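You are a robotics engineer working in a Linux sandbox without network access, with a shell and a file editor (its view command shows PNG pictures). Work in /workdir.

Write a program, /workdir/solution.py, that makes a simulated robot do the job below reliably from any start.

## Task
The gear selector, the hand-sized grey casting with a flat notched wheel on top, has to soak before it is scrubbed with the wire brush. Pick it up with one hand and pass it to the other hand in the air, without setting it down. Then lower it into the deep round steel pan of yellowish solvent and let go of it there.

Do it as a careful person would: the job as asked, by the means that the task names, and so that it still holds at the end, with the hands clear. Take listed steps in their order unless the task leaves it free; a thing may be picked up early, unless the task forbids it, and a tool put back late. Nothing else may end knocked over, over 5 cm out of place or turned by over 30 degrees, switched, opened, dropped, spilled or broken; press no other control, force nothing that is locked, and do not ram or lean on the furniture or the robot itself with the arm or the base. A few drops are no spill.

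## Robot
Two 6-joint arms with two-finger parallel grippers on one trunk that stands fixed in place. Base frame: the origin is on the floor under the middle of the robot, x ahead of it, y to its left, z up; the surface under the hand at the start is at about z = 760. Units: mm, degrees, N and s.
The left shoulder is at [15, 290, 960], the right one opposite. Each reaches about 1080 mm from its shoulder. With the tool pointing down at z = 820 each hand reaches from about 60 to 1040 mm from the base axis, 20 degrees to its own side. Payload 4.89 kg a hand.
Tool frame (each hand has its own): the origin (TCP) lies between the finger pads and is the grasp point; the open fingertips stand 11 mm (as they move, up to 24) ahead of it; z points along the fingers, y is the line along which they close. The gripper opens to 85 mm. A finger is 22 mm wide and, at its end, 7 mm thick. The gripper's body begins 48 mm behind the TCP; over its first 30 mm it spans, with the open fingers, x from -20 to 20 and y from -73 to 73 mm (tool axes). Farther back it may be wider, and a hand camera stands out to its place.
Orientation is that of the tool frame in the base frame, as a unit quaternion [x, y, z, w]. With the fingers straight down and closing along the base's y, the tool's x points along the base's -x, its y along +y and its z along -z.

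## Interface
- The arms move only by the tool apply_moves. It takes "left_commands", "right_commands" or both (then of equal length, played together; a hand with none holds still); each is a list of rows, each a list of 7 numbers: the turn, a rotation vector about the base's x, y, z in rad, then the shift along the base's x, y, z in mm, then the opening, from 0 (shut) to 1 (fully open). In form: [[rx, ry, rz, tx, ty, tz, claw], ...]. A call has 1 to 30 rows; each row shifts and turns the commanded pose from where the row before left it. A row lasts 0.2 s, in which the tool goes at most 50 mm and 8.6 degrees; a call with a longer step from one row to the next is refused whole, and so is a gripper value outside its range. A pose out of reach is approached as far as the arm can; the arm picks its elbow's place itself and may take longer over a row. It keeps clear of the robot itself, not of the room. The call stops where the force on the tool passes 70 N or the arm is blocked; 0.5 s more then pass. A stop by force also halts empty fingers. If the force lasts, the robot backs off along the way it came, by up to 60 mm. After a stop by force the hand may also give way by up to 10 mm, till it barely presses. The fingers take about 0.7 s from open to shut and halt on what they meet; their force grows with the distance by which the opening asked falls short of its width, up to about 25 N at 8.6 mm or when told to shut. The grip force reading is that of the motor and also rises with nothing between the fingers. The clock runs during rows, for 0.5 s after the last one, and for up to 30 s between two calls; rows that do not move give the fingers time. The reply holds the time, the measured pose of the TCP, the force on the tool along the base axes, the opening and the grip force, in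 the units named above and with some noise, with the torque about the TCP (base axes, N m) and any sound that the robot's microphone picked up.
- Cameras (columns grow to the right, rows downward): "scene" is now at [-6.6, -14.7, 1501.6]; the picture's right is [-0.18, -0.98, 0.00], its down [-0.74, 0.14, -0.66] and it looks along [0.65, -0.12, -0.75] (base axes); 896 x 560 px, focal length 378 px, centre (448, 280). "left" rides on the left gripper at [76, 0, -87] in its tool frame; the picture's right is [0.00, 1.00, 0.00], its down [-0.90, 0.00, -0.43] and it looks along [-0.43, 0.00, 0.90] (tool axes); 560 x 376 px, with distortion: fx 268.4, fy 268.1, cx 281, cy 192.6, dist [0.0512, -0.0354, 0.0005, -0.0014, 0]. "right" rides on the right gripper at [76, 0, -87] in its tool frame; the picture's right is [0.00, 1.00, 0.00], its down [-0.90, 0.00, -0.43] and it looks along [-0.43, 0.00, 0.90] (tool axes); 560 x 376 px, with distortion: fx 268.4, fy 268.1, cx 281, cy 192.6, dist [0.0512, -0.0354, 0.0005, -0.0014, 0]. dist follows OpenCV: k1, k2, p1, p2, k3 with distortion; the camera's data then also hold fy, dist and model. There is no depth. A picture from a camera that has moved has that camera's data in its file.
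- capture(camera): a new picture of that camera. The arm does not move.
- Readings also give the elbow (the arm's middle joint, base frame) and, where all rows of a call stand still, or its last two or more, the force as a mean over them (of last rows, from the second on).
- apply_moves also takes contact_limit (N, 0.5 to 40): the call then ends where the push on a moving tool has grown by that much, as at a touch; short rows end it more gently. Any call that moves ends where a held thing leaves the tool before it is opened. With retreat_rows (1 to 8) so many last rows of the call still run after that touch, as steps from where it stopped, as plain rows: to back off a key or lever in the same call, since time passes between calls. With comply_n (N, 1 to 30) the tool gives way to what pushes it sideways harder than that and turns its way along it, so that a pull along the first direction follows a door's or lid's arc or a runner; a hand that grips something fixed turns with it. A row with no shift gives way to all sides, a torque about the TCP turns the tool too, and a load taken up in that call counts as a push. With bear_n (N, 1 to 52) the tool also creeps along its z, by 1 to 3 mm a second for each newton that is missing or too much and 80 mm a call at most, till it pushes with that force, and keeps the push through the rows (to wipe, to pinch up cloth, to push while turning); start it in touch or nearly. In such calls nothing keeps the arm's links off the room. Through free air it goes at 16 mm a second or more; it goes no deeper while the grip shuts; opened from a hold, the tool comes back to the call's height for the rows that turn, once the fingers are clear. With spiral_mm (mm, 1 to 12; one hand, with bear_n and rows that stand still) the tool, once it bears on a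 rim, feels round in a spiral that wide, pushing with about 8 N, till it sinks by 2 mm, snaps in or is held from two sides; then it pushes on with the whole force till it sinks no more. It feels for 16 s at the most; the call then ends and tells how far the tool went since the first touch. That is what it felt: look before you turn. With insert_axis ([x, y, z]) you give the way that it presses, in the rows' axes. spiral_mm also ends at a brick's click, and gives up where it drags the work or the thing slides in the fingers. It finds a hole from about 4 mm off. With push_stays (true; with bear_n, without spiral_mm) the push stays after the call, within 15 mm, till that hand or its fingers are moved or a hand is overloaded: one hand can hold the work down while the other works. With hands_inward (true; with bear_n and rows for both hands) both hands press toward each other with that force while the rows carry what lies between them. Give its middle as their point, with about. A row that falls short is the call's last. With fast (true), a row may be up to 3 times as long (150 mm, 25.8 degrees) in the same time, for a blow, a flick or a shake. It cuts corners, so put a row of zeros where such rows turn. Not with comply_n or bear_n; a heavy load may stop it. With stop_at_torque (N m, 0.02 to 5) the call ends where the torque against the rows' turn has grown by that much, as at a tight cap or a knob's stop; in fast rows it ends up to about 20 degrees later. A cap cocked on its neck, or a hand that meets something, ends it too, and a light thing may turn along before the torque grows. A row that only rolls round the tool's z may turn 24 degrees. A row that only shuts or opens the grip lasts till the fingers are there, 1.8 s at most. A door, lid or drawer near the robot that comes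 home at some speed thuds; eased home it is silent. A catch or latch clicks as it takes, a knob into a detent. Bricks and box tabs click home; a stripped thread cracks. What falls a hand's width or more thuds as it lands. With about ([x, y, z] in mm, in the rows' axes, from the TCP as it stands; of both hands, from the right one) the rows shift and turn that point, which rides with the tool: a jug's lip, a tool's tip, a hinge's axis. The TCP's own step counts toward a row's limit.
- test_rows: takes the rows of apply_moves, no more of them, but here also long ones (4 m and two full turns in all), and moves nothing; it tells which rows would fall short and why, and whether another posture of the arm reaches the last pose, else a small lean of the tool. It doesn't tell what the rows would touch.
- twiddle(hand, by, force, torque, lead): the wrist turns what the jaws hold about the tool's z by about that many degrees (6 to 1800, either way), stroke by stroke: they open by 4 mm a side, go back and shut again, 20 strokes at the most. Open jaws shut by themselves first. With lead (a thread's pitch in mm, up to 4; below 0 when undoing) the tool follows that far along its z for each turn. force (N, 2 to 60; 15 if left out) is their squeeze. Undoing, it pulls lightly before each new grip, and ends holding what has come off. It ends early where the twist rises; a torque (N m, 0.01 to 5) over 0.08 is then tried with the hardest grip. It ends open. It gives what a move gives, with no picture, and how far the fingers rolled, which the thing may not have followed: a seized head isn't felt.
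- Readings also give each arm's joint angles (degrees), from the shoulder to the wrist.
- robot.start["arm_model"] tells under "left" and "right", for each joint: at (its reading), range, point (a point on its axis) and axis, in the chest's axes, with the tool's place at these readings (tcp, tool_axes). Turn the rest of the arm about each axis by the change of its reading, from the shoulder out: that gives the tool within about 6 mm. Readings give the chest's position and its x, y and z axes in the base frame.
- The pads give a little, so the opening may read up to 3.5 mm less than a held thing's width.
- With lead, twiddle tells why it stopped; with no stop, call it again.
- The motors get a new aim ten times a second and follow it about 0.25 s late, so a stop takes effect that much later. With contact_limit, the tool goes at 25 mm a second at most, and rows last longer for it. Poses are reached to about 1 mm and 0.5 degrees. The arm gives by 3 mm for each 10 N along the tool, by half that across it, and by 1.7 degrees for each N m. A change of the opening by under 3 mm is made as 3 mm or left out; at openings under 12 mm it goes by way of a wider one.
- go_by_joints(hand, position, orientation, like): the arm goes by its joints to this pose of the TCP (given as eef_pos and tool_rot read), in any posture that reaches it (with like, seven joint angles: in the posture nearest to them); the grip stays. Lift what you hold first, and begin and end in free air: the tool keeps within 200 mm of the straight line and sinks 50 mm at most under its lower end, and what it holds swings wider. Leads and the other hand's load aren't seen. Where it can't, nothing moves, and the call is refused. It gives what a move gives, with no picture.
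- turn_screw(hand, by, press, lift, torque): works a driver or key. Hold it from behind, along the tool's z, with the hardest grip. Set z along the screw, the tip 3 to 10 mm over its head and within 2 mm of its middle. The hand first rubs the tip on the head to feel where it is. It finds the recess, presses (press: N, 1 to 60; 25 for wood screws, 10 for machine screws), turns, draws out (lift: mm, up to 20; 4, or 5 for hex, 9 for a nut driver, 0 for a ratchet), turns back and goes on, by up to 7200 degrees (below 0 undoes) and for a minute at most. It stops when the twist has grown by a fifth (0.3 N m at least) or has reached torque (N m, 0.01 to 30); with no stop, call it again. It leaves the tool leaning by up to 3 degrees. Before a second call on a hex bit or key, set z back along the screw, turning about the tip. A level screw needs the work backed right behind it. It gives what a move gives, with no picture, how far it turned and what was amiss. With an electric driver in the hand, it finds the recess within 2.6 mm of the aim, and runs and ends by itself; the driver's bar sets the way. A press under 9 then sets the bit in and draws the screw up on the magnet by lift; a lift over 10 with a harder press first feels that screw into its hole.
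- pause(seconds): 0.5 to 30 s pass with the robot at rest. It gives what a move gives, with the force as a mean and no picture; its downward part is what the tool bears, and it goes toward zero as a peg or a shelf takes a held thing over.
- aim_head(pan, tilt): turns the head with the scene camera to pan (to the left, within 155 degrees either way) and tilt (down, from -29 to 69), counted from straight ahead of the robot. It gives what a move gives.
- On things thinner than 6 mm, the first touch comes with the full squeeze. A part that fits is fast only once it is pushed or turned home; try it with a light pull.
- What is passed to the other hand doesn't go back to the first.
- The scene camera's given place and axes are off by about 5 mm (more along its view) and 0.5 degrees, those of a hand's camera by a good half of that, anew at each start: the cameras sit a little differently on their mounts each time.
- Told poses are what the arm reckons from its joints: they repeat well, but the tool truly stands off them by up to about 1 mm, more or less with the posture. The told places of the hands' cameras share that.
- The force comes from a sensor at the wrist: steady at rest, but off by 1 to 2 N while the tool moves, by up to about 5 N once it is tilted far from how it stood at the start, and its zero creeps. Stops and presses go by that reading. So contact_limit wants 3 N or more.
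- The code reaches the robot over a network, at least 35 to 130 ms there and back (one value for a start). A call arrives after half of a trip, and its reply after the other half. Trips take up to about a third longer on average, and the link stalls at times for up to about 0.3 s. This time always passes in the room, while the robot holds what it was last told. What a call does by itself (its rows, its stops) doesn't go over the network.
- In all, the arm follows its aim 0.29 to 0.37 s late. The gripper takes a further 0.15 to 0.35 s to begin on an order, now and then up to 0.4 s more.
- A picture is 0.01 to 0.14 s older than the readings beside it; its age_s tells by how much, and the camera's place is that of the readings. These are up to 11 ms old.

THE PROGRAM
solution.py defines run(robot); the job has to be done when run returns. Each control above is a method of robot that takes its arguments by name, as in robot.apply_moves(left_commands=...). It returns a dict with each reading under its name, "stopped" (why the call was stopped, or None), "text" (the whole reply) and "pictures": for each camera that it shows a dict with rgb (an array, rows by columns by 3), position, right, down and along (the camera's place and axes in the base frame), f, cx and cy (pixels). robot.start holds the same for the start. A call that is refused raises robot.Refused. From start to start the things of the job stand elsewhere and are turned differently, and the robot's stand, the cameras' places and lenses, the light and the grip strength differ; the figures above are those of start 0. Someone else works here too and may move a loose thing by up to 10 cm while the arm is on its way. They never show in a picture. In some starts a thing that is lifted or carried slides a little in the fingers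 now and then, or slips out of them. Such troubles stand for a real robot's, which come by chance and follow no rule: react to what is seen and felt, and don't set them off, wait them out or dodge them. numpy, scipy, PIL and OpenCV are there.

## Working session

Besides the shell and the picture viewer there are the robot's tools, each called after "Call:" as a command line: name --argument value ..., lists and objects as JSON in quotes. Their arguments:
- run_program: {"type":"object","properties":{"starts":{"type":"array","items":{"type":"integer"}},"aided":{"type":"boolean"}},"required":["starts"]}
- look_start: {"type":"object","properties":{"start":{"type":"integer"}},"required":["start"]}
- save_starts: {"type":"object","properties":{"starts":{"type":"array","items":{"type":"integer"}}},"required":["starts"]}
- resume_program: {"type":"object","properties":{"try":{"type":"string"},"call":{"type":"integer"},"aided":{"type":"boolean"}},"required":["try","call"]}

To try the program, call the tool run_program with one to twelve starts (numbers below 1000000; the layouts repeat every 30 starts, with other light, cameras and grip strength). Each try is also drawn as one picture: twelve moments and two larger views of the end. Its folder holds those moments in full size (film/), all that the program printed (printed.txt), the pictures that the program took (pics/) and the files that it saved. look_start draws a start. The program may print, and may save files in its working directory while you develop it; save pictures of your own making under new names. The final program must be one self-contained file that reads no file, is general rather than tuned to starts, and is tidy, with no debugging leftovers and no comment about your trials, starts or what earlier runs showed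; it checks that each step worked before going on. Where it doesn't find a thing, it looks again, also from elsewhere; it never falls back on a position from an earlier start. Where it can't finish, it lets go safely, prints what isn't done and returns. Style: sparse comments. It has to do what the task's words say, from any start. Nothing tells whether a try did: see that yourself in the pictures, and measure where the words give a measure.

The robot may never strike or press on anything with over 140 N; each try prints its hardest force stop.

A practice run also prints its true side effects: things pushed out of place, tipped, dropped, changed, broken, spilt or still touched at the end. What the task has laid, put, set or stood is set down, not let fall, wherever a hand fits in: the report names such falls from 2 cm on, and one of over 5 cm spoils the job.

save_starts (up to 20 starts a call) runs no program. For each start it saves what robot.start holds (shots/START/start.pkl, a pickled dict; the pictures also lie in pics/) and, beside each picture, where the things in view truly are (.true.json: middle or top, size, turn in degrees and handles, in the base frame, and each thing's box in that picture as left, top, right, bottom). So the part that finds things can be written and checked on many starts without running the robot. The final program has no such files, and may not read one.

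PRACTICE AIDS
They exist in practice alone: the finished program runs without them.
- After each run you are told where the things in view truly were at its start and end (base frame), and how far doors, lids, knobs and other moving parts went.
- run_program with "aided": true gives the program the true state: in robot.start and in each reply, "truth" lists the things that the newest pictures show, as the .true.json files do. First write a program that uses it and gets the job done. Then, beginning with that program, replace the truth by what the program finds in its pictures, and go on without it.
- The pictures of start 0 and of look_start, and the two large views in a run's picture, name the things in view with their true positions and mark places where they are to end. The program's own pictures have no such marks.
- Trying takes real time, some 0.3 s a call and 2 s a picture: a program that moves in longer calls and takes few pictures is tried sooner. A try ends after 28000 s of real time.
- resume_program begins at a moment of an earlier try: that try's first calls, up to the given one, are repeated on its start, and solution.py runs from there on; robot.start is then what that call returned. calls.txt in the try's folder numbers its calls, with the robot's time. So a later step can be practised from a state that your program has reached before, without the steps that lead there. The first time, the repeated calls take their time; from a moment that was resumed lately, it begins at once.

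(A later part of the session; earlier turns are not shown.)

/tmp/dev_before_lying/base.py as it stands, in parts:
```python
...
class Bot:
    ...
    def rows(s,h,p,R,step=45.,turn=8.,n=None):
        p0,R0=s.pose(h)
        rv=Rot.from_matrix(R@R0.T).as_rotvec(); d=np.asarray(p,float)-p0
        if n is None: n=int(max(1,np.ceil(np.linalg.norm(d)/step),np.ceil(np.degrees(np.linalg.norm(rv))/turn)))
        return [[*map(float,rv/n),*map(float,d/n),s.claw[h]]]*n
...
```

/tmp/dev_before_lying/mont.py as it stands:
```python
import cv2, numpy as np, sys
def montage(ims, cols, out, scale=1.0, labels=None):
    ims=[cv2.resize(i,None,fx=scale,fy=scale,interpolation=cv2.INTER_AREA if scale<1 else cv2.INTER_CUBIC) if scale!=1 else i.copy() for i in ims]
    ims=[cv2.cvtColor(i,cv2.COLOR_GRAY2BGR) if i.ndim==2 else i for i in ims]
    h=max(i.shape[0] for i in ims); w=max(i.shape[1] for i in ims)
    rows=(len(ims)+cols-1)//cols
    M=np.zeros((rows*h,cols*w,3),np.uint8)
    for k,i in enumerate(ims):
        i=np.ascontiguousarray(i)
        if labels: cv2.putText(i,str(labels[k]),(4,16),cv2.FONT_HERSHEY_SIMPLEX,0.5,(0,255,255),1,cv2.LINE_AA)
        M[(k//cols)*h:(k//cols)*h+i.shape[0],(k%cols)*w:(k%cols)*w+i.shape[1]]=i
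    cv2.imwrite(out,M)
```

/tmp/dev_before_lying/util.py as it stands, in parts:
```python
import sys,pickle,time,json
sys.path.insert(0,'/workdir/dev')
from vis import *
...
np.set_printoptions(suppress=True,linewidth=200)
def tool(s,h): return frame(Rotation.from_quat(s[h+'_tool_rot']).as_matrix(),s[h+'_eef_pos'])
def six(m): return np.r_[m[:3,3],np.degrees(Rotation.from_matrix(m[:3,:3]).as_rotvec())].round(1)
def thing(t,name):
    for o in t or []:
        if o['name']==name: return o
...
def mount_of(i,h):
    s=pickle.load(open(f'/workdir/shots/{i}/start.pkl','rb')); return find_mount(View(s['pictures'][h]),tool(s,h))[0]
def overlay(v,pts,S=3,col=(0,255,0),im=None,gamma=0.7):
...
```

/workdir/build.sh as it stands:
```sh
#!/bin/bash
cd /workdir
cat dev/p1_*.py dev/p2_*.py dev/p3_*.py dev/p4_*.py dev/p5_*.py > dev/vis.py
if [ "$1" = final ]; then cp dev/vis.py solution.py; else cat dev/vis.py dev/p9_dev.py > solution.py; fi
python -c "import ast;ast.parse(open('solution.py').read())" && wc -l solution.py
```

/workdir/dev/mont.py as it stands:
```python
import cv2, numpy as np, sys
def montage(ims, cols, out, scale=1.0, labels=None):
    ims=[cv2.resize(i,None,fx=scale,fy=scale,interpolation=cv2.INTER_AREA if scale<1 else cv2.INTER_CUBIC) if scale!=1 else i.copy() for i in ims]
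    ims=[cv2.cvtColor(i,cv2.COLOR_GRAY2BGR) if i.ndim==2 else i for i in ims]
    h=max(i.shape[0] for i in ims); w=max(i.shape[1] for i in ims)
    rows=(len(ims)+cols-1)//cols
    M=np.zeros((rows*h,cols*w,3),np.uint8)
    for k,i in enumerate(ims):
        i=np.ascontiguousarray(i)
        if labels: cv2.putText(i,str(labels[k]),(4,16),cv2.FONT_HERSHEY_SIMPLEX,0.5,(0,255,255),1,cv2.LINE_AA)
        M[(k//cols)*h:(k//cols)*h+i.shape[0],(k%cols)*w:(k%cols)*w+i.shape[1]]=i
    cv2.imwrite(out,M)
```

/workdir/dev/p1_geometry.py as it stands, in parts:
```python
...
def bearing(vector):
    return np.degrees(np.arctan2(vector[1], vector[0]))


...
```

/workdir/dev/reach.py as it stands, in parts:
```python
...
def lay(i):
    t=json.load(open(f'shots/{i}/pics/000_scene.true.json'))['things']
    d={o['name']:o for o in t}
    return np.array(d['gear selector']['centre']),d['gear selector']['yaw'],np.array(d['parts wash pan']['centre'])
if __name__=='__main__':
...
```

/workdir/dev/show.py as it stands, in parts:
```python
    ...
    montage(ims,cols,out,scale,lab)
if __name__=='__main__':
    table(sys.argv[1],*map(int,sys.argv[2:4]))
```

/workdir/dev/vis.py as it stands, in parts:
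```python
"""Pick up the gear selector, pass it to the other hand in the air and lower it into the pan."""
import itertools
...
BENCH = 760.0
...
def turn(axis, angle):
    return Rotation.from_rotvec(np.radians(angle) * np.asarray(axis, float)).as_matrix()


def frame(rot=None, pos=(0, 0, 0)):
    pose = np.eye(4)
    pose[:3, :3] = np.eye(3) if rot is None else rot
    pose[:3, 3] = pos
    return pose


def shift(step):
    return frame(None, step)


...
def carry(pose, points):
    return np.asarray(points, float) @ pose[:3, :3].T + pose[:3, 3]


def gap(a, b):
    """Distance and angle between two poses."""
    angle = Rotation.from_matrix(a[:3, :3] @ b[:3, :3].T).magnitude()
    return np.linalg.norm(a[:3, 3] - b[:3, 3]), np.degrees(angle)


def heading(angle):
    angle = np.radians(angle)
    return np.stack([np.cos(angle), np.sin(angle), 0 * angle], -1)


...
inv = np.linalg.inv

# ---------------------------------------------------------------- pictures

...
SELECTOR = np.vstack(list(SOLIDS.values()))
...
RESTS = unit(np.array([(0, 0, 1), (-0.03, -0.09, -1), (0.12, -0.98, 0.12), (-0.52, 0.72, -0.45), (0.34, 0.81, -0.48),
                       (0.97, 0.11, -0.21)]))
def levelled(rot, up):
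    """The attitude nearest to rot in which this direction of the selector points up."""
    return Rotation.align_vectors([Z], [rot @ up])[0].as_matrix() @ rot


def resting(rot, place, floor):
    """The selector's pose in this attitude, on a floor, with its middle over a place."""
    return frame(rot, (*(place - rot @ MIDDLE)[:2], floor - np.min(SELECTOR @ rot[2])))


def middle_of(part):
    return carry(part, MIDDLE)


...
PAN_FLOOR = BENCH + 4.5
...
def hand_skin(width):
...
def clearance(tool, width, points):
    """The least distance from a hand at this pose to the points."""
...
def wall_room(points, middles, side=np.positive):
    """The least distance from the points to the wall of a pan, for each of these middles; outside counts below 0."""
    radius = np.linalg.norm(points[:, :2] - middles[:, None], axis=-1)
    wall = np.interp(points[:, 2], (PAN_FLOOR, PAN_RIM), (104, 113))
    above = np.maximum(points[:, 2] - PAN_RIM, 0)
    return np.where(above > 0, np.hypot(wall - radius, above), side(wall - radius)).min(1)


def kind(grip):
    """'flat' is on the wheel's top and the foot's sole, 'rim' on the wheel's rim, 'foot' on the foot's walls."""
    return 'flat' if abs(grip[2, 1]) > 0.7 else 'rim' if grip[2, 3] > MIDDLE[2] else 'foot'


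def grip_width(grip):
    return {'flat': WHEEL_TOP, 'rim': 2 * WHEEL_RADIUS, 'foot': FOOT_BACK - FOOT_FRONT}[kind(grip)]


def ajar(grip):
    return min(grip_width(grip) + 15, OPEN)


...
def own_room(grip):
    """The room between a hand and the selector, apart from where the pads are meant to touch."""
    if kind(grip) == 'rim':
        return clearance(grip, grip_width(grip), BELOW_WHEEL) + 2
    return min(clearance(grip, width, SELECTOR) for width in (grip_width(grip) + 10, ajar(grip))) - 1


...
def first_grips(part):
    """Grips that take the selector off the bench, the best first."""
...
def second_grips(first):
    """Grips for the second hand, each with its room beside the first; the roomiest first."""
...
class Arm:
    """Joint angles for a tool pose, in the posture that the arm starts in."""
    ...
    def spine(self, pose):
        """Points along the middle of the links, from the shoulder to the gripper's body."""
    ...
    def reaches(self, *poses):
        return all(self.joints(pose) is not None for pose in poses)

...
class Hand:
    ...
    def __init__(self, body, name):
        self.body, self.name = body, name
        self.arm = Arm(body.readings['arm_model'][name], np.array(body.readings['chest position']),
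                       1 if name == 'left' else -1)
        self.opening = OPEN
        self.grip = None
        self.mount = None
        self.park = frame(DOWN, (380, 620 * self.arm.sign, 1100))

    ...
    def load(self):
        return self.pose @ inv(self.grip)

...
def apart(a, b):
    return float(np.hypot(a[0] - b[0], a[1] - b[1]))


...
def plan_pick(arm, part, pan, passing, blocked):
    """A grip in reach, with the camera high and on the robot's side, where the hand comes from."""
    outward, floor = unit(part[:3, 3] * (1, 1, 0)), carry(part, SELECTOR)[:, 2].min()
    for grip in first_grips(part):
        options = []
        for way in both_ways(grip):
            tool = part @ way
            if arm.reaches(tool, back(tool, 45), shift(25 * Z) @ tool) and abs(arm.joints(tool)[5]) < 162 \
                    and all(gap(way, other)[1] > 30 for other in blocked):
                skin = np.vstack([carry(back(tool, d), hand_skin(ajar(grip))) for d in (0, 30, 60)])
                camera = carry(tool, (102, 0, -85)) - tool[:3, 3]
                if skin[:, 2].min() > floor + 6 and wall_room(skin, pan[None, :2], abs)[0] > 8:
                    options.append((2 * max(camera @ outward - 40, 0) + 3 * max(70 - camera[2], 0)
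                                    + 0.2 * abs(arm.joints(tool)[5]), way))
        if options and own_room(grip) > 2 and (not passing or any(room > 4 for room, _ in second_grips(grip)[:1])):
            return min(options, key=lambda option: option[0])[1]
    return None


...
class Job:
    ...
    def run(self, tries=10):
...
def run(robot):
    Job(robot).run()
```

```bash
cd /workdir && sed -i 's/pan\[None, :2\], abs)\[0\] > 8/pan[None, :2], abs)[0] > 10/' dev/p5_job.py && ./build.sh && cat > dev/mock.py <<'E'
import sys;sys.path.insert(0,'/workdir/dev')
from util import *
import vis,glob,traceback
class Refused(Exception): pass
class Mock:
    Refused=Refused
    def __init__(s,i,rng,part=None,pan=None,drop=None,rest=0,slide=0):
        s.start=pickle.load(open(f'/workdir/shots/{i}/start.pkl','rb'));s.rng=rng;s.rest=rest;s.slide=slide
        t=json.load(open(glob.glob(f'/workdir/shots/{i}/pics/*scene*.true.json')[0]))['things']
        g=thing(t,'gear selector');R=turn(Z,g['yaw'])
        s.part=frame(R,np.array([*g['centre'][:2],760.])-R@(1.5,2.5,0))
        if part is not None: s.part=shift((*part[:2],0))@s.part@frame(turn(Z,part[2]))
        s.pan=np.array([*thing(t,'parts wash pan')['centre'][:2],836.])+((*pan,0) if pan is not None else 0)
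        s.T={h:tool(s.start,h) for h in('left','right')};s.w={h:85.1 for h in s.T};s.hold={};s.clock=0;s.drop=drop;s.n={'left':0,'right':0};s.log=[]
        s.arms={h:Arm(s.start['arm_model'][h],np.array(s.start['chest position']),g) for h,g in(('left',1),('right',-1))}
        s.armgap=s.low=s.wall=s.handgap=999;s.takes=[];s.fell=None
    def reply(s,stopped=None):
        r=dict(stopped=stopped)
        for h in s.T:
            r[h+'_eef_pos']=s.T[h][:3,3];r[h+'_tool_rot']=Rotation.from_matrix(s.T[h][:3,:3]).as_quat();r[h+'_width']=s.w[h]
        return r
    def capture(s,camera): return dict(pictures={camera:s.start['pictures'][camera]})
    def aim_head(s,**k): return s.reply()
    def watch(s,h):
        if all(s.arms[k].reaches(s.T[k]) for k in s.T):
            a,b=(s.arms[k].spine(s.T[k]) for k in s.T);s.armgap=min(s.armgap,cdist(a,b).min())
        if s.T[h][2,3]<1000:
            sk=carry(s.T[h],SKIN(round(s.w[h])));s.wall=min(s.wall,wall_room(sk,s.pan[None,:2],abs)[0])
            if apart(s.T[h][:3,3],s.pan)>110: s.low=min(s.low,sk[:,2].min()-BENCH)
        if gap(*s.T.values())[0]<330:
            o='left' if h=='right' else 'right';s.handgap=min(s.handgap,clearance(s.T[o],min(s.w[o],85),carry(s.T[h],SKIN(round(s.w[h])))))
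    def apply_moves(s,contact_limit=None,**kw):
        (k,rows),=kw.items();h=k.split('_')[0];s.clock+=0.9
        for r in rows:
            assert np.linalg.norm(r[3:6])<=50 and np.degrees(np.linalg.norm(r[:3]))<=8.6,r
            s.clock+=max(0.2,np.linalg.norm(r[3:6])/25 if contact_limit else 0)
            s.T[h]=frame(Rotation.from_rotvec(r[:3]).as_matrix()@s.T[h][:3,:3],s.T[h][:3,3]+r[3:6])
            G=inv(s.part)@s.T[h]
            if h in s.hold:
                if r[6]*85>s.w[h]:
                    del s.hold[h]
                    if not s.hold: s.settle()
                else:
                    s.part=s.T[h]@inv(s.hold[h])
                    low=carry(s.part,SELECTOR)[:,2].min();fl=s.floor()
                    if low<fl-1.5 and r[5]<0:
                        s.T[h]=shift((fl-low)*Z)@s.T[h];s.part=s.T[h]@inv(s.hold[h]);return s.reply('touch')
            elif np.linalg.norm(G[:3,3]-30*Z)<45 and r[6]*85<grip_width(G) and not any(r[:6]):
                s.hold[h]=G;s.w[h]=grip_width(G);s.takes.append(h[0]+':'+kind(G)+f'{np.degrees(np.arccos(-s.T[h][2,2])):.0f}')
            if h not in s.hold: s.w[h]=r[6]*85
            s.log.append((h,s.T[h].copy(),s.part.copy(),bool(s.hold)));s.watch(h)
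        if h in s.hold and len(s.hold)==1:
            s.n[h]+=1
            if s.slide and (h,s.n[h])==('left',3):
                s.part=shift(-s.slide*Z)@s.part;s.hold[h]=inv(s.part)@s.T[h]
            if (h,s.n[h])==s.drop:
                s.hold={};s.w[h]=rows[-1][6]*85
                while True:
                    p=s.part[:3,3]+s.rng.uniform(0,150)*heading(s.rng.uniform(0,360))
                    if (apart(p,s.pan)>185 or apart(p,s.pan)<30) and 380<p[0]<1040: break
                s.part[:3,3]=p
                s.part=resting(turn(Z,s.rng.uniform(0,360))@levelled(np.eye(3),RESTS[s.rest]),p,s.floor());s.fell=(s.rest,p[:2].round())
                return s.reply('the held thing left the tool')
        return s.reply()
    def floor(s): return PAN_FLOOR if apart(s.part[:3,3],s.pan)<110 else BENCH
    def settle(s):
        up=RESTS[np.argmax(RESTS@s.part[2,:3])];s.part=resting(levelled(s.part[:3,:3],up),middle_of(s.part),s.floor())
import functools
SKIN=functools.cache(hand_skin)
def go(m):
    vis.pan_in=lambda *a,**k:m.pan.copy();vis.standing_in=lambda *a,**k:m.part.copy() if m.part[2,2]>0.9 else None;vis.held_in=lambda *a,**k:m.part.copy()
    vis.lying_in=lambda *a,**k:m.part.copy();vis.fit_silhouette=lambda *a,**k:(m.part.copy(),1);vis.covered_share=lambda *a:1*(apart(m.part[:3,3],m.pan)<80)
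    vis.find_mount=lambda *a:(np.eye(4),1)
    t=time.time()
    try: vis.run(m)
    except Exception: traceback.print_exc()
    return time.time()-t
if __name__=='__main__':
    import io,contextlib
    mode=sys.argv[1] if len(sys.argv)>1 else ''
    seed=int(sys.argv[2]) if len(sys.argv)>2 else 0
    for i in map(int,sys.argv[3:]) if len(sys.argv)>3 else range(30):
        kw={};rng=np.random.default_rng(100*seed+i)
        if 'm' in mode: kw['part']=(*(rng.uniform(30,100)*heading(rng.uniform(0,360))[:2]),rng.uniform(-40,40))
        if 'p' in mode: kw['pan']=rng.uniform(30,100)*heading(rng.uniform(0,360))[:2]
        if 'l' in mode: kw['drop']=('left',int(rng.integers(3,7)))
        if 'r' in mode: kw['drop']=('right',1)
        if 's' in mode: kw['slide']=8
        if 'L' in mode: kw['rest']=int(rng.choice([1,1,1,2,2,2,3,4,5]))
        m=Mock(i,rng,**kw);p0=m.part.copy();f=io.StringIO()
        with contextlib.redirect_stdout(f): dt=go(m)
        print(i,p0[:2,3].round(),'pan',m.pan[:2].round(),f'clock {m.clock:.0f} cpu {dt:.0f} end {apart(middle_of(m.part),m.pan):.0f} arms {m.armgap:.0f} hands {m.handgap:.1f} low {m.low:.0f} wall {m.wall:.0f}',m.fell or '',' '.join(m.takes),
          [l[9:] for l in f.getvalue().split('\n') if l[:3] in('Tro','Not') and 'slipped' not in l][:3],flush=True)
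E
export OMP_NUM_THREADS=1 OPENBLAS_NUM_THREADS=1; (python dev/mock.py x > /tmp/m1.txt 2>&1 &  python dev/mock.py rL > /tmp/m2.txt 2>&1; wait); cat /tmp/m1.txt /tmp/m2.txt | cut -c1-260
```

```text
1146 solution.py
0 [821. 151.] pan [ 567. -186.] clock 135 cpu 1 end 31 arms 207 hands 7.1 low 33 wall 6  l:rim5 r:flat52 []
1 [1028.  117.] pan [ 521. -379.] clock 145 cpu 4 end 41 arms 169 hands 6.5 low 33 wall 16  l:rim35 r:flat52 []
2 [977.  55.] pan [ 485. -116.] clock 142 cpu 2 end 31 arms 252 hands 13.1 low 32 wall 6  l:rim20 r:flat52 []
3 [777. 279.] pan [ 568. -214.] clock 128 cpu 2 end 31 arms 237 hands 7.1 low 33 wall 6  l:rim5 r:flat52 []
4 [820. 144.] pan [ 521. -129.] clock 130 cpu 1 end 31 arms 252 hands 7.1 low 33 wall 6  l:rim5 r:flat52 []
5 [808.  79.] pan [539. -69.] clock 134 cpu 1 end 31 arms 252 hands 7.1 low 33 wall 6  l:rim5 r:flat52 []
6 [817.  94.] pan [501.  12.] clock 127 cpu 1 end 31 arms 226 hands 7.1 low 33 wall 6  l:rim5 r:flat52 []
7 [1023.  195.] pan [567.  90.] clock 126 cpu 1 end 31 arms 221 hands 13.1 low 32 wall 6  l:rim20 r:flat52 []
8 [905. 107.] pan [ 453. -131.] clock 126 cpu 1 end 31 arms 246 hands 9.0 low 33 wall 6  l:rim0 r:flat52 []
9 [740.  97.] pan [480. -30.] clock 145 cpu 2 end 31 arms 247 hands 7.1 low 33 wall 6  l:rim5 r:flat52 []
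10 [849. 214.] pan [ 607. -287.] clock 146 cpu 2 end 31 arms 252 hands 7.1 low 33 wall 6  l:rim5 r:flat52 []
11 [780. 131.] pan [499. -22.] clock 145 cpu 2 end 31 arms 252 hands 7.1 low 33 wall 6  l:rim5 r:flat52 []
12 [834.  97.] pan [ 626. -295.] clock 125 cpu 1 end 31 arms 252 hands 7.1 low 33 wall 6  l:rim5 r:flat52 []
13 [949. 119.] pan [ 544. -353.] clock 125 cpu 2 end 28 arms 231 hands 5.1 low 32 wall 6  l:rim10 r:flat52 []
14 [871.  93.] pan [ 607. -207.] clock 137 cpu 1 end 31 arms 236 hands 7.1 low 33 wall 6  l:rim5 r:flat52 []
15 [976.  52.] pan [ 453. -290.] clock 116 cpu 2 end 43 arms 270 hands 9.9 low 32 wall 19  l:rim20 r:flat52 []
16 [876.  88.] pan [ 609. -188.] clock 123 cpu 1 end 31 arms 252 hands 7.1 low 33 wall 6  l:rim5 r:flat52 []
17 [885. 103.] pan [543. -45.] clock 140 cpu 2 end 31 arms 252 hands 7.1 low 33 wall 6  l:rim5 r:flat52 []
18 [980. 106.] pan [576. -24.] clock 133 cpu 2 end 44 arms 267 hands 6.1 low 32 wall 18  l:rim20 r:flat52 []
19 [822.  78.] pan [ 520. -342.] clock 117 cpu 1 end 31 arms 252 hands 7.1 low 33 wall 6  l:rim5 r:flat52 []
20 [874. 192.] pan [ 535. -254.] clock 134 cpu 1 end 31 arms 207 hands 7.1 low 33 wall 6  l:rim5 r:flat52 []
21 [927. 117.] pan [576. -13.] clock 127 cpu 1 end 31 arms 238 hands 9.6 low 30 wall 6  l:rim7 r:flat52 []
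22 [1051.  196.] pan [ 600. -221.] clock 129 cpu 2 end 31 arms 214 hands 19.9 low 34 wall 6  l:rim45 r:flat52 []
23 [891. 107.] pan [ 635. -372.] clock 122 cpu 1 end 31 arms 252 hands 7.1 low 33 wall 6  l:rim5 r:flat52 []
24 [833.  89.] pan [ 477. -212.] clock 127 cpu 1 end 31 arms 237 hands 7.1 low 33 wall 6  l:rim5 r:flat52 []
25 [1032.  101.] pan [ 533. -363.] clock 144 cpu 3 end 41 arms 169 hands 6.5 low 33 wall 16  l:rim35 r:flat52 []
26 [885. 142.] pan [ 540. -248.] clock 119 cpu 1 end 31 arms 252 hands 7.1 low 33 wall 6  l:rim5 r:flat52 []
27 [963. 209.] pan [615.  87.] clock 116 cpu 2 end 31 arms 182 hands 6.9 low 33 wall 6  l:rim5 r:flat52 []
28 [872.  90.] pan [ 536. -251.] clock 132 cpu 1 end 31 arms 236 hands 7.1 low 33 wall 6  l:rim5 r:flat52 []
29 [935. 159.] pan [628.  39.] clock 114 cpu 1 end 31 arms 226 hands 6.9 low 33 wall 6  l:rim5 r:flat52 []
0 [821. 151.] pan [ 567. -186.] clock 165 cpu 2 end 21 arms 207 hands 7.1 low 27 wall 36 (4, array([529.,  29.])) l:rim5 r:flat52 r:flat29 []
1 [1028.  117.] pan [ 521. -379.] clock 173 cpu 4 end 7 arms 169 hands 6.5 low 23 wall 33 (2, array([600.,  34.])) l:rim35 r:flat52 r:flat18 []
2 [977.  55.] pan [ 485. -116.] clock 145 cpu 22 end 206 arms 252 hands 13.1 low 32 wall 69 (4, array([526.,  85.])) l:rim20 r:flat52 ['no hand can take hold of the selector where it lies', 'no hand can take hold of the selector where it lies', 'no hand can ta
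3 [777. 279.] pan [ 568. -214.] clock 130 cpu 64 end 277 arms 237 hands 7.1 low 33 wall 129 (4, array([658.,  48.])) l:rim5 r:flat52 ['no hand can take hold of the selector where it lies', 'no hand can take hold of the selector where it lies', 'no hand can tak
4 [820. 144.] pan [ 521. -129.] clock 165 cpu 2 end 22 arms 252 hands 7.1 low 26 wall 37 (3, array([592., 102.])) l:rim5 r:flat52 r:flat27 []
5 [808.  79.] pan [539. -69.] clock 167 cpu 2 end 23 arms 252 hands 7.1 low 33 wall 23 (3, array([537., -61.])) l:rim5 r:flat52 r:flat27 []
6 [817.  94.] pan [501.  12.] clock 155 cpu 2 end 11 arms 226 hands 7.1 low 33 wall 34 (2, array([476.,  16.])) l:rim5 r:flat52 r:flat18 []
7 [1023.  195.] pan [567.  90.] clock 134 cpu 6 end 14 arms 221 hands 13.1 low 32 wall 69 (5, array([553.,  87.])) l:rim20 r:flat52 ['no hand can take hold of the selector where it lies', 'no hand can take hold of the selector where it lies', 'no hand can take
8 [905. 107.] pan [ 453. -131.] clock 158 cpu 2 end 22 arms 246 hands 9.0 low 33 wall 27 (3, array([ 477., -136.])) l:rim0 r:flat52 r:flat27 []
9 [740.  97.] pan [480. -30.] clock 173 cpu 2 end 11 arms 247 hands 7.1 low 33 wall 13 (2, array([483., -59.])) l:rim5 r:flat52 r:flat18 []
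10 [849. 214.] pan [ 607. -287.] clock 176 cpu 2 end 24 arms 252 hands 7.1 low 26 wall 39 (3, array([622., -65.])) l:rim5 r:flat52 r:flat27 []
11 [780. 131.] pan [499. -22.] clock 171 cpu 2 end 9 arms 252 hands 7.1 low 33 wall 48 (1, array([670., 119.])) l:rim5 r:flat52 r:foot5 []
12 [834.  97.] pan [ 626. -295.] clock 160 cpu 2 end 11 arms 252 hands 7.1 low 33 wall 30 (2, array([ 627., -301.])) l:rim5 r:flat52 r:flat18 []
13 [949. 119.] pan [ 544. -353.] clock 152 cpu 2 end 43 arms 231 hands 5.1 low 32 wall 28 (5, array([ 615., -119.])) l:rim10 r:flat52 r:foot43 []
14 [871.  93.] pan [ 607. -207.] clock 162 cpu 2 end 6 arms 236 hands 7.1 low 33 wall 44 (1, array([469., -41.])) l:rim5 r:flat52 r:foot5 []
15 [976.  52.] pan [ 453. -290.] clock 153 cpu 2 end 43 arms 270 hands 9.9 low 32 wall 14 (5, array([ 425., -284.])) l:rim20 r:flat52 r:foot43 []
16 [876.  88.] pan [ 609. -188.] clock 165 cpu 2 end 10 arms 252 hands 7.1 low 33 wall 21 (2, array([ 598., -189.])) l:rim5 r:flat52 r:flat18 []
17 [885. 103.] pan [543. -45.] clock 167 cpu 2 end 22 arms 252 hands 7.1 low 33 wall 30 (3, array([536., -30.])) l:rim5 r:flat52 r:flat27 []
18 [980. 106.] pan [576. -24.] clock 141 cpu 4 end 13 arms 267 hands 6.1 low 32 wall 72 (5, array([563., -22.])) l:rim20 r:flat52 ['no hand can take hold of the selector where it lies', 'no hand can take hold of the selector where it lies', 'no hand can take h
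19 [822.  78.] pan [ 520. -342.] clock 155 cpu 2 end 7 arms 252 hands 7.1 low 33 wall 14 (2, array([ 503., -333.])) l:rim5 r:flat52 r:flat18 []
20 [874. 192.] pan [ 535. -254.] clock 174 cpu 2 end 69 arms 207 hands 7.1 low 33 wall 3 (5, array([585., -39.])) l:rim5 r:flat52 r:foot43 []
21 [927. 117.] pan [576. -13.] clock 160 cpu 2 end 9 arms 238 hands 9.6 low 30 wall 40 (1, array([574., -12.])) l:rim7 r:flat52 r:foot5 []
22 [1051.  196.] pan [ 600. -221.] clock 171 cpu 2 end 22 arms 214 hands 19.9 low 34 wall 32 (3, array([ 612., -204.])) l:rim45 r:flat52 r:flat27 []
23 [891. 107.] pan [ 635. -372.] clock 158 cpu 2 end 7 arms 252 hands 7.1 low 33 wall 20 (1, array([ 613., -382.])) l:rim5 r:flat52 r:foot5 []
24 [833.  89.] pan [ 477. -212.] clock 155 cpu 2 end 10 arms 237 hands 7.1 low 33 wall 34 (2, array([ 471., -221.])) l:rim5 r:flat52 r:flat18 []
25 [1032.  101.] pan [ 533. -363.] clock 170 cpu 3 end 9 arms 169 hands 6.5 low 23 wall 34 (2, array([518., -71.])) l:rim35 r:flat52 r:flat18 []
26 [885. 142.] pan [ 540. -248.] clock 159 cpu 2 end 21 arms 252 hands 7.1 low 33 wall 20 (4, array([ 559., -233.])) l:rim5 r:flat52 r:flat29 []
27 [963. 209.] pan [615.  87.] clock 154 cpu 2 end 12 arms 182 hands 6.9 low 33 wall 41 (1, array([640.,  77.])) l:rim5 r:flat52 r:foot5 []
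28 [872.  90.] pan [ 536. -251.] clock 159 cpu 2 end 10 arms 236 hands 7.1 low 33 wall 28 (2, array([ 549., -239.])) l:rim5 r:flat52 r:flat18 []
29 [935. 159.] pan [628.  39.] clock 156 cpu 2 end 42 arms 226 hands 6.9 low 33 wall 11 (5, array([633.,  52.])) l:rim5 r:flat52 r:foot43 []
```

```bash
cd /workdir; export OMP_NUM_THREADS=1 OPENBLAS_NUM_THREADS=1; (python dev/mock.py smp 1 > /tmp/m1.txt 2>&1 &  python dev/mock.py lL 1 > /tmp/m2.txt 2>&1; wait); cat /tmp/m1.txt /tmp/m2.txt | cut -c1-230
```

```text
Still running in the background as job /tmp/bash_jobs.1000/c272b4816385 (pid 4403).
```

```bash
cat /tmp/m1.txt /tmp/m2.txt | cut -c1-230
```

```text
0 [748. 100.] pan [ 600. -191.] clock 135 cpu 2 end 31 arms 207 hands 10.8 low 33 wall 6  l:rim5 r:flat52 []
1 [967. 192.] pan [ 501. -310.] clock 119 cpu 1 end 40 arms 244 hands 7.1 low 33 wall 17  l:rim5 r:flat52 []
2 [942.  34.] pan [ 465. -163.] clock 135 cpu 1 end 31 arms 222 hands 10.8 low 32 wall 6  l:rim15 r:flat52 []
3 [785. 331.] pan [ 624. -284.] clock 129 cpu 1 end 31 arms 237 hands 10.8 low 33 wall 6  l:rim5 r:flat52 []
4 [788.  61.] pan [ 494. -102.] clock 129 cpu 1 end 31 arms 258 hands 10.8 low 33 wall 6  l:rim5 r:flat52 []
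5 [882.  75.] pan [487. -29.] clock 143 cpu 2 end 31 arms 247 hands 10.8 low 33 wall 6  l:rim5 r:flat52 []
6 [913. 119.] pan [562.  -2.] clock 132 cpu 1 end 31 arms 237 hands 10.8 low 33 wall 6  l:rim5 r:flat52 []
7 [949. 205.] pan [486.  95.] clock 128 cpu 2 end 31 arms 207 hands 10.8 low 33 wall 6  l:rim5 r:flat52 []
8 [845.  40.] pan [456. -77.] clock 134 cpu 1 end 31 arms 258 hands 10.8 low 33 wall 6  l:rim5 r:flat52 []
9 [777.  40.] pan [437. -61.] clock 137 cpu 2 end 31 arms 207 hands 10.8 low 33 wall 6  l:rim5 r:flat52 []
10 [754. 207.] pan [ 611. -222.] clock 145 cpu 2 end 31 arms 258 hands 10.8 low 33 wall 6  l:rim5 r:flat52 []
11 [800. 167.] pan [507. -98.] clock 143 cpu 2 end 31 arms 207 hands 10.8 low 33 wall 6  l:rim5 r:flat52 []
12 [856.  65.] pan [ 654. -280.] clock 124 cpu 1 end 31 arms 258 hands 10.8 low 33 wall 6  l:rim5 r:flat52 []
13 [970. 147.] pan [ 474. -335.] clock 128 cpu 1 end 31 arms 246 hands 8.0 low 28 wall 6  l:rim11 r:flat52 []
14 [922. 156.] pan [ 545. -257.] clock 136 cpu 1 end 31 arms 207 hands 10.8 low 33 wall 6  l:rim5 r:flat52 []
15 [913.   4.] pan [ 540. -290.] clock 115 cpu 1 end 43 arms 264 hands 8.2 low 32 wall 19  l:rim10 r:flat52 []
16 [906.  59.] pan [ 513. -193.] clock 128 cpu 1 end 31 arms 265 hands 14.7 low 32 wall 6  l:rim10 r:flat52 []
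17 [935. 179.] pan [488. -50.] clock 138 cpu 1 end 31 arms 250 hands 10.8 low 33 wall 6  l:rim5 r:flat52 []
18 [1068.   69.] pan [532. -33.] clock 42 cpu 3 end 546 arms 408 hands 999.0 low 999 wall 999   ['no hand can take hold of the selector where it lies', 'no hand can take hold of the selector where it lies', 'no hand can take hold 
19 [811. -19.] pan [ 522. -382.] clock 133 cpu 1 end 31 arms 243 hands 7.1 low 33 wall 6  r:rim5 l:flat52 []
20 [959. 223.] pan [ 468. -290.] clock 135 cpu 1 end 31 arms 207 hands 10.8 low 33 wall 6  l:rim5 r:flat52 []
21 [905. 188.] pan [517. -52.] clock 146 cpu 1 end 31 arms 257 hands 10.8 low 33 wall 6  l:rim5 r:flat52 []
22 [1090.  274.] pan [ 620. -261.] clock 36 cpu 4 end 713 arms 455 hands 999.0 low 999 wall 999   ['no hand can take hold of the selector where it lies', 'no hand can take hold of the selector where it lies', 'no hand can take hol
23 [964. 133.] pan [ 654. -334.] clock 141 cpu 2 end 31 arms 190 hands 11.0 low 32 wall 6  l:rim10 r:flat52 []
24 [852.   6.] pan [ 431. -280.] clock 116 cpu 1 end 31 arms 258 hands 10.8 low 33 wall 6  l:rim5 r:flat52 []
25 [943. 104.] pan [ 567. -338.] clock 122 cpu 1 end 31 arms 238 hands 6.7 low 32 wall 6  l:rim10 r:flat52 []
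/workdir/dev/mock.py:49: RuntimeWarning: invalid value encountered in arccos
  s.hold[h]=G;s.w[h]=grip_width(G);s.takes.append(h[0]+':'+kind(G)+f'{np.degrees(np.arccos(-s.T[h][2,2])):.0f}')
26 [913. 132.] pan [ 611. -179.] clock 123 cpu 1 end 31 arms 251 hands 7.9 low 33 wall 6  l:rimnan r:flat52 []
27 [971. 242.] pan [577. 173.] clock 114 cpu 1 end 32 arms 245 hands 6.3 low 33 wall 7  l:rim5 r:flat52 []
28 [797. 103.] pan [ 587. -223.] clock 133 cpu 1 end 31 arms 236 hands 10.8 low 33 wall 6  l:rim5 r:flat52 []
29 [941. 216.] pan [643. -52.] clock 126 cpu 1 end 31 arms 251 hands 7.9 low 33 wall 6  l:rim0 r:flat52 []
0 [821. 151.] pan [ 567. -186.] clock 180 cpu 10 end 28 arms 239 hands 6.3 low 26 wall 6 (4, array([578., 237.])) l:rim5 l:flat42 r:flat65 []
1 [1028.  117.] pan [ 521. -379.] clock 105 cpu 10 end 517 arms 449 hands 999.0 low 33 wall 371 (5, array([812.,  49.])) l:rim35 ['no hand can take hold of the selector where it lies', 'no hand can take hold of the selector where 
2 [977.  55.] pan [ 485. -116.] clock 111 cpu 32 end 321 arms 379 hands 999.0 low 32 wall 165 (1, array([793., -27.])) l:rim20 ['no hand can take hold of the selector where it lies', 'no hand can take hold of the selector where it
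3 [777. 279.] pan [ 568. -214.] clock 89 cpu 33 end 506 arms 457 hands 999.0 low 33 wall 307 (1, array([674., 281.])) l:rim5 ['no hand can take hold of the selector where it lies', 'no hand can take hold of the selector where it l
4 [820. 144.] pan [ 521. -129.] clock 180 cpu 10 end 28 arms 238 hands 6.3 low 26 wall 6 (4, array([622., 251.])) l:rim5 l:flat42 r:flat65 []
5 [808.  79.] pan [539. -69.] clock 91 cpu 6 end 384 arms 453 hands 999.0 low 33 wall 97 (2, array([850., 156.])) l:rim5 ['no hand can take hold of the selector where it lies', 'no hand can take hold of the selector where it lies'
6 [817.  94.] pan [501.  12.] clock 89 cpu 11 end 263 arms 450 hands 999.0 low 33 wall 91 (5, array([604., 254.])) l:rim5 ['no hand can take hold of the selector where it lies', 'no hand can take hold of the selector where it lies
7 [1023.  195.] pan [567.  90.] clock 80 cpu 28 end 376 arms 439 hands 999.0 low 32 wall 227 (2, array([927., 199.])) l:rim20 ['no hand can take hold of the selector where it lies', 'no hand can take hold of the selector where it 
8 [905. 107.] pan [ 453. -131.] clock 91 cpu 2 end 587 arms 449 hands 999.0 low 33 wall 324 (4, array([952., 179.])) l:rim0 ['no hand can take hold of the selector where it lies', 'no hand can take hold of the selector where it li
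9 [740.  97.] pan [480. -30.] clock 101 cpu 41 end 206 arms 402 hands 999.0 low 33 wall 108 (2, array([677.,  29.])) l:rim5 ['no hand can take hold of the selector where it lies', 'no hand can take hold of the selector where it li
10 [849. 214.] pan [ 607. -287.] clock 98 cpu 12 end 423 arms 457 hands 999.0 low 33 wall 309 (5, array([681., 129.])) l:rim5 ['no hand can take hold of the selector where it lies', 'no hand can take hold of the selector where it 
11 [780. 131.] pan [499. -22.] clock 94 cpu 35 end 243 arms 420 hands 999.0 low 33 wall 121 (1, array([696., 120.])) l:rim5 ['no hand can take hold of the selector where it lies', 'no hand can take hold of the selector where it li
12 [834.  97.] pan [ 626. -295.] clock 98 cpu 23 end 366 arms 457 hands 999.0 low 33 wall 232 (1, array([872., -24.])) l:rim5 ['no hand can take hold of the selector where it lies', 'no hand can take hold of the selector where it 
13 [949. 119.] pan [ 544. -353.] clock 88 cpu 33 end 509 arms 455 hands 999.0 low 32 wall 336 (1, array([737., 119.])) l:rim10 ['no hand can take hold of the selector where it lies', 'no hand can take hold of the selector where it
14 [871.  93.] pan [ 607. -207.] clock 167 cpu 2 end 31 arms 291 hands 4.9 low 26 wall 6 (3, array([851., 102.])) l:rim5 l:flat27 r:flat57 []
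15 [976.  52.] pan [ 453. -290.] clock 234 cpu 4 end 31 arms 271 hands 4.9 low 20 wall 6 (3, array([ 573., -125.])) l:rim20 r:flat37 r:flat27 l:flat57 ['the left arm has no way to [ 382.    8. 1066.]']
16 [876.  88.] pan [ 609. -188.] clock 89 cpu 6 end 453 arms 439 hands 999.0 low 33 wall 188 (1, array([989.,  59.])) l:rim5 ['no hand can take hold of the selector where it lies', 'no hand can take hold of the selector where it l
17 [885. 103.] pan [543. -45.] clock 88 cpu 2 end 350 arms 453 hands 999.0 low 33 wall 174 (4, array([867.,  88.])) l:rim5 ['no hand can take hold of the selector where it lies', 'no hand can take hold of the selector where it lie
18 [980. 106.] pan [576. -24.] clock 99 cpu 9 end 311 arms 408 hands 999.0 low 32 wall 94 (5, array([754., 231.])) l:rim20 ['no hand can take hold of the selector where it lies', 'no hand can take hold of the selector where it lie
19 [822.  78.] pan [ 520. -342.] clock 97 cpu 9 end 398 arms 353 hands 999.0 low 33 wall 301 (5, array([769., -31.])) l:rim5 ['no hand can take hold of the selector where it lies', 'no hand can take hold of the selector where it l
20 [874. 192.] pan [ 535. -254.] clock 176 cpu 9 end 28 arms 268 hands 6.3 low 26 wall 6 (4, array([718., 166.])) l:rim5 l:flat42 r:flat65 []
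21 [927. 117.] pan [576. -13.] clock 95 cpu 18 end 247 arms 446 hands 999.0 low 30 wall 114 (2, array([810.,  68.])) l:rim7 ['no hand can take hold of the selector where it lies', 'no hand can take hold of the selector where it li
22 [1051.  196.] pan [ 600. -221.] clock 711 cpu 79 end 482 arms 406 hands 999.0 low 26 wall 204 (4, array([510., 255.])) l:rim45 l:flat42 l:flat42 l:flat42 l:flat42 l:flat42 l:flat42 l:flat42 l:flat42 l:flat42 ['the right arm has
23 [891. 107.] pan [ 635. -372.] clock 86 cpu 21 end 551 arms 370 hands 999.0 low 33 wall 340 (3, array([892., 115.])) l:rim5 ['no hand can take hold of the selector where it lies', 'no hand can take hold of the selector where it 
24 [833.  89.] pan [ 477. -212.] clock 186 cpu 10 end 28 arms 294 hands 6.3 low 26 wall 6 (4, array([700.,  72.])) l:rim5 l:flat42 r:flat65 []
25 [1032.  101.] pan [ 533. -363.] clock 190 cpu 11 end 28 arms 268 hands 6.3 low 26 wall 6 (4, array([753., 134.])) l:rim35 l:flat42 r:flat65 []
26 [885. 142.] pan [ 540. -248.] clock 89 cpu 19 end 522 arms 381 hands 999.0 low 33 wall 248 (1, array([842., 178.])) l:rim5 ['no hand can take hold of the selector where it lies', 'no hand can take hold of the selector where it 
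27 [963. 209.] pan [615.  87.] clock 84 cpu 32 end 294 arms 450 hands 999.0 low 33 wall 74 (1, array([590., 380.])) l:rim5 ['no hand can take hold of the selector where it lies', 'no hand can take hold of the selector where it lie
28 [872.  90.] pan [ 536. -251.] clock 95 cpu 44 end 376 arms 453 hands 999.0 low 33 wall 204 (2, array([559., 124.])) l:rim5 ['no hand can take hold of the selector where it lies', 'no hand can take hold of the selector where it 
```

```bash
cd /workdir; kill -- -$(cat /tmp/bash_jobs.1000/c272b4816385/pid) 2>/dev/null; cat > /tmp/t6.py <<'E'
import sys;sys.path.insert(0,'/workdir/dev')
from util import *
def d(g): return f"{kind(g)} at {g[:3,3].round(1)} from {bearing(-g[:3,2])%360:.0f} z{g[2,2]:.2f} across {bearing(g[:3,1])%180:.0f}"
for r in (1,2):
    part=resting(levelled(np.eye(3),RESTS[r]),np.zeros(3),0)
    for g in first_grips(part)[:14]:
        t=part@g
        s=second_grips(g)
        print(r,d(g),f'tilt {np.degrees(np.arccos(-t[2,2])):.0f} own {own_room(g):.1f} low {carry(t,hand_skin(ajar(g)))[:,2].min():.0f}',[(round(a,1),d(b)) for a,b in s[:1]])
E
python /tmp/t6.py
```

```text
1 foot at [ 0.   4.8 -1. ] from 180 z1.00 across 90 tilt 5 own 4.0 low 43 [(1.7, 'flat at [-24.9 -15.7  27.4] from 230 z-0.00 across 0')]
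1 foot at [ 0.   4.8 -1.5] from 180 z1.00 across 90 tilt 6 own 4.0 low 43 []
1 foot at [ 0.   4.8 -1.5] from 0 z1.00 across 90 tilt 8 own 4.0 low 42 [(3.4, 'flat at [-24.9 -15.7  27.4] from 230 z-0.00 across 0')]
1 foot at [ 0.   4.8 -2. ] from 180 z0.98 across 90 tilt 10 own 4.0 low 43 []
1 foot at [ 0.   4.8 -2. ] from 0 z0.98 across 90 tilt 13 own 4.0 low 42 [(3.4, 'flat at [-24.9 -15.7  27.4] from 230 z-0.00 across 0')]
1 foot at [ 0.   4.8 -2.5] from 180 z0.97 across 90 tilt 14 own 4.0 low 42 []
1 foot at [ 0.   4.8 -2.5] from 0 z0.97 across 90 tilt 17 own 4.0 low 42 [(3.4, 'flat at [-24.9 -15.7  27.4] from 230 z-0.00 across 0')]
1 foot at [ 0.   4.8 -3. ] from 180 z0.94 across 90 tilt 19 own 4.0 low 42 []
1 foot at [ 0.   4.8 -3. ] from 0 z0.94 across 90 tilt 22 own 4.0 low 42 [(3.2, 'flat at [-24.9 -15.7  27.4] from 230 z-0.00 across 0')]
1 foot at [ 0.   4.8 -3.5] from 180 z0.91 across 90 tilt 24 own 4.0 low 42 []
1 foot at [ 0.   4.8 -3.5] from 0 z0.91 across 90 tilt 27 own 4.0 low 42 [(3.1, 'flat at [-24.9 -15.7  27.4] from 230 z-0.00 across 0')]
1 foot at [ 0.   4.8 -4. ] from 180 z0.87 across 90 tilt 29 own 4.0 low 43 []
1 foot at [ 0.   4.8 -4. ] from 0 z0.87 across 90 tilt 32 own 4.0 low 43 [(2.4, 'flat at [-24.9 -15.7  27.4] from 230 z-0.00 across 0')]
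1 foot at [ 0.   4.8 -4.5] from 180 z0.82 across 90 tilt 34 own 4.0 low 43 []
2 flat at [-11.6 -14.2  27.4] from 260 z-0.00 across 0 tilt 18 own 4.0 low 25 []
2 flat at [-12.8 -13.1  27.4] from 255 z-0.00 across 0 tilt 23 own 4.0 low 24 [(1.7, 'flat at [-6.2 28.7 27.4] from 120 z-0.00 across 0')]
2 flat at [-10.4 -15.2  27.4] from 265 z-0.00 across 0 tilt 14 own 2.6 low 27 []
2 flat at [-13.9 -12.   27.4] from 250 z-0.00 across 0 tilt 28 own 4.0 low 22 [(1.7, 'flat at [-3.7 29.2 27.4] from 115 z-0.00 across 0')]
2 flat at [ -9.  -16.   27.4] from 270 z-0.00 across 0 tilt 10 own 1.0 low 29 []
2 flat at [-14.9 -10.7  27.4] from 245 z-0.00 across 0 tilt 33 own 4.0 low 20 [(1.7, 'flat at [-1.1 29.4 27.4] from 110 z-0.00 across 0')]
2 flat at [-10.8 -12.6  27.4] from 245 z-0.00 across 0 tilt 33 own 3.7 low 23 [(2.3, 'flat at [-1.1 29.4 27.4] from 110 z-0.00 across 0')]
2 flat at [-11.9 -11.6  27.4] from 240 z-0.00 across 0 tilt 38 own 4.0 low 22 [(2.3, 'flat at [-6.2 28.7 27.4] from 120 z-0.00 across 0')]
2 flat at [ -9.7 -13.5  27.4] from 250 z-0.00 across 0 tilt 28 own 2.4 low 24 [(2.3, 'flat at [-3.7 29.2 27.4] from 115 z-0.00 across 0')]
2 flat at [ -8.5 -14.3  27.4] from 255 z-0.00 across 0 tilt 23 own 1.0 low 25 [(2.3, 'flat at [-6.2 28.7 27.4] from 120 z-0.00 across 0')]
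2 flat at [-12.9 -10.5  27.4] from 235 z-0.00 across 0 tilt 42 own 4.0 low 21 [(2.3, 'flat at [-3.7 29.2 27.4] from 115 z-0.00 across 0')]
2 flat at [-15.8  -9.4  27.4] from 240 z-0.00 across 0 tilt 38 own 4.0 low 19 [(1.7, 'flat at [ 1.4 29.4 27.4] from 105 z-0.00 across 0')]
```

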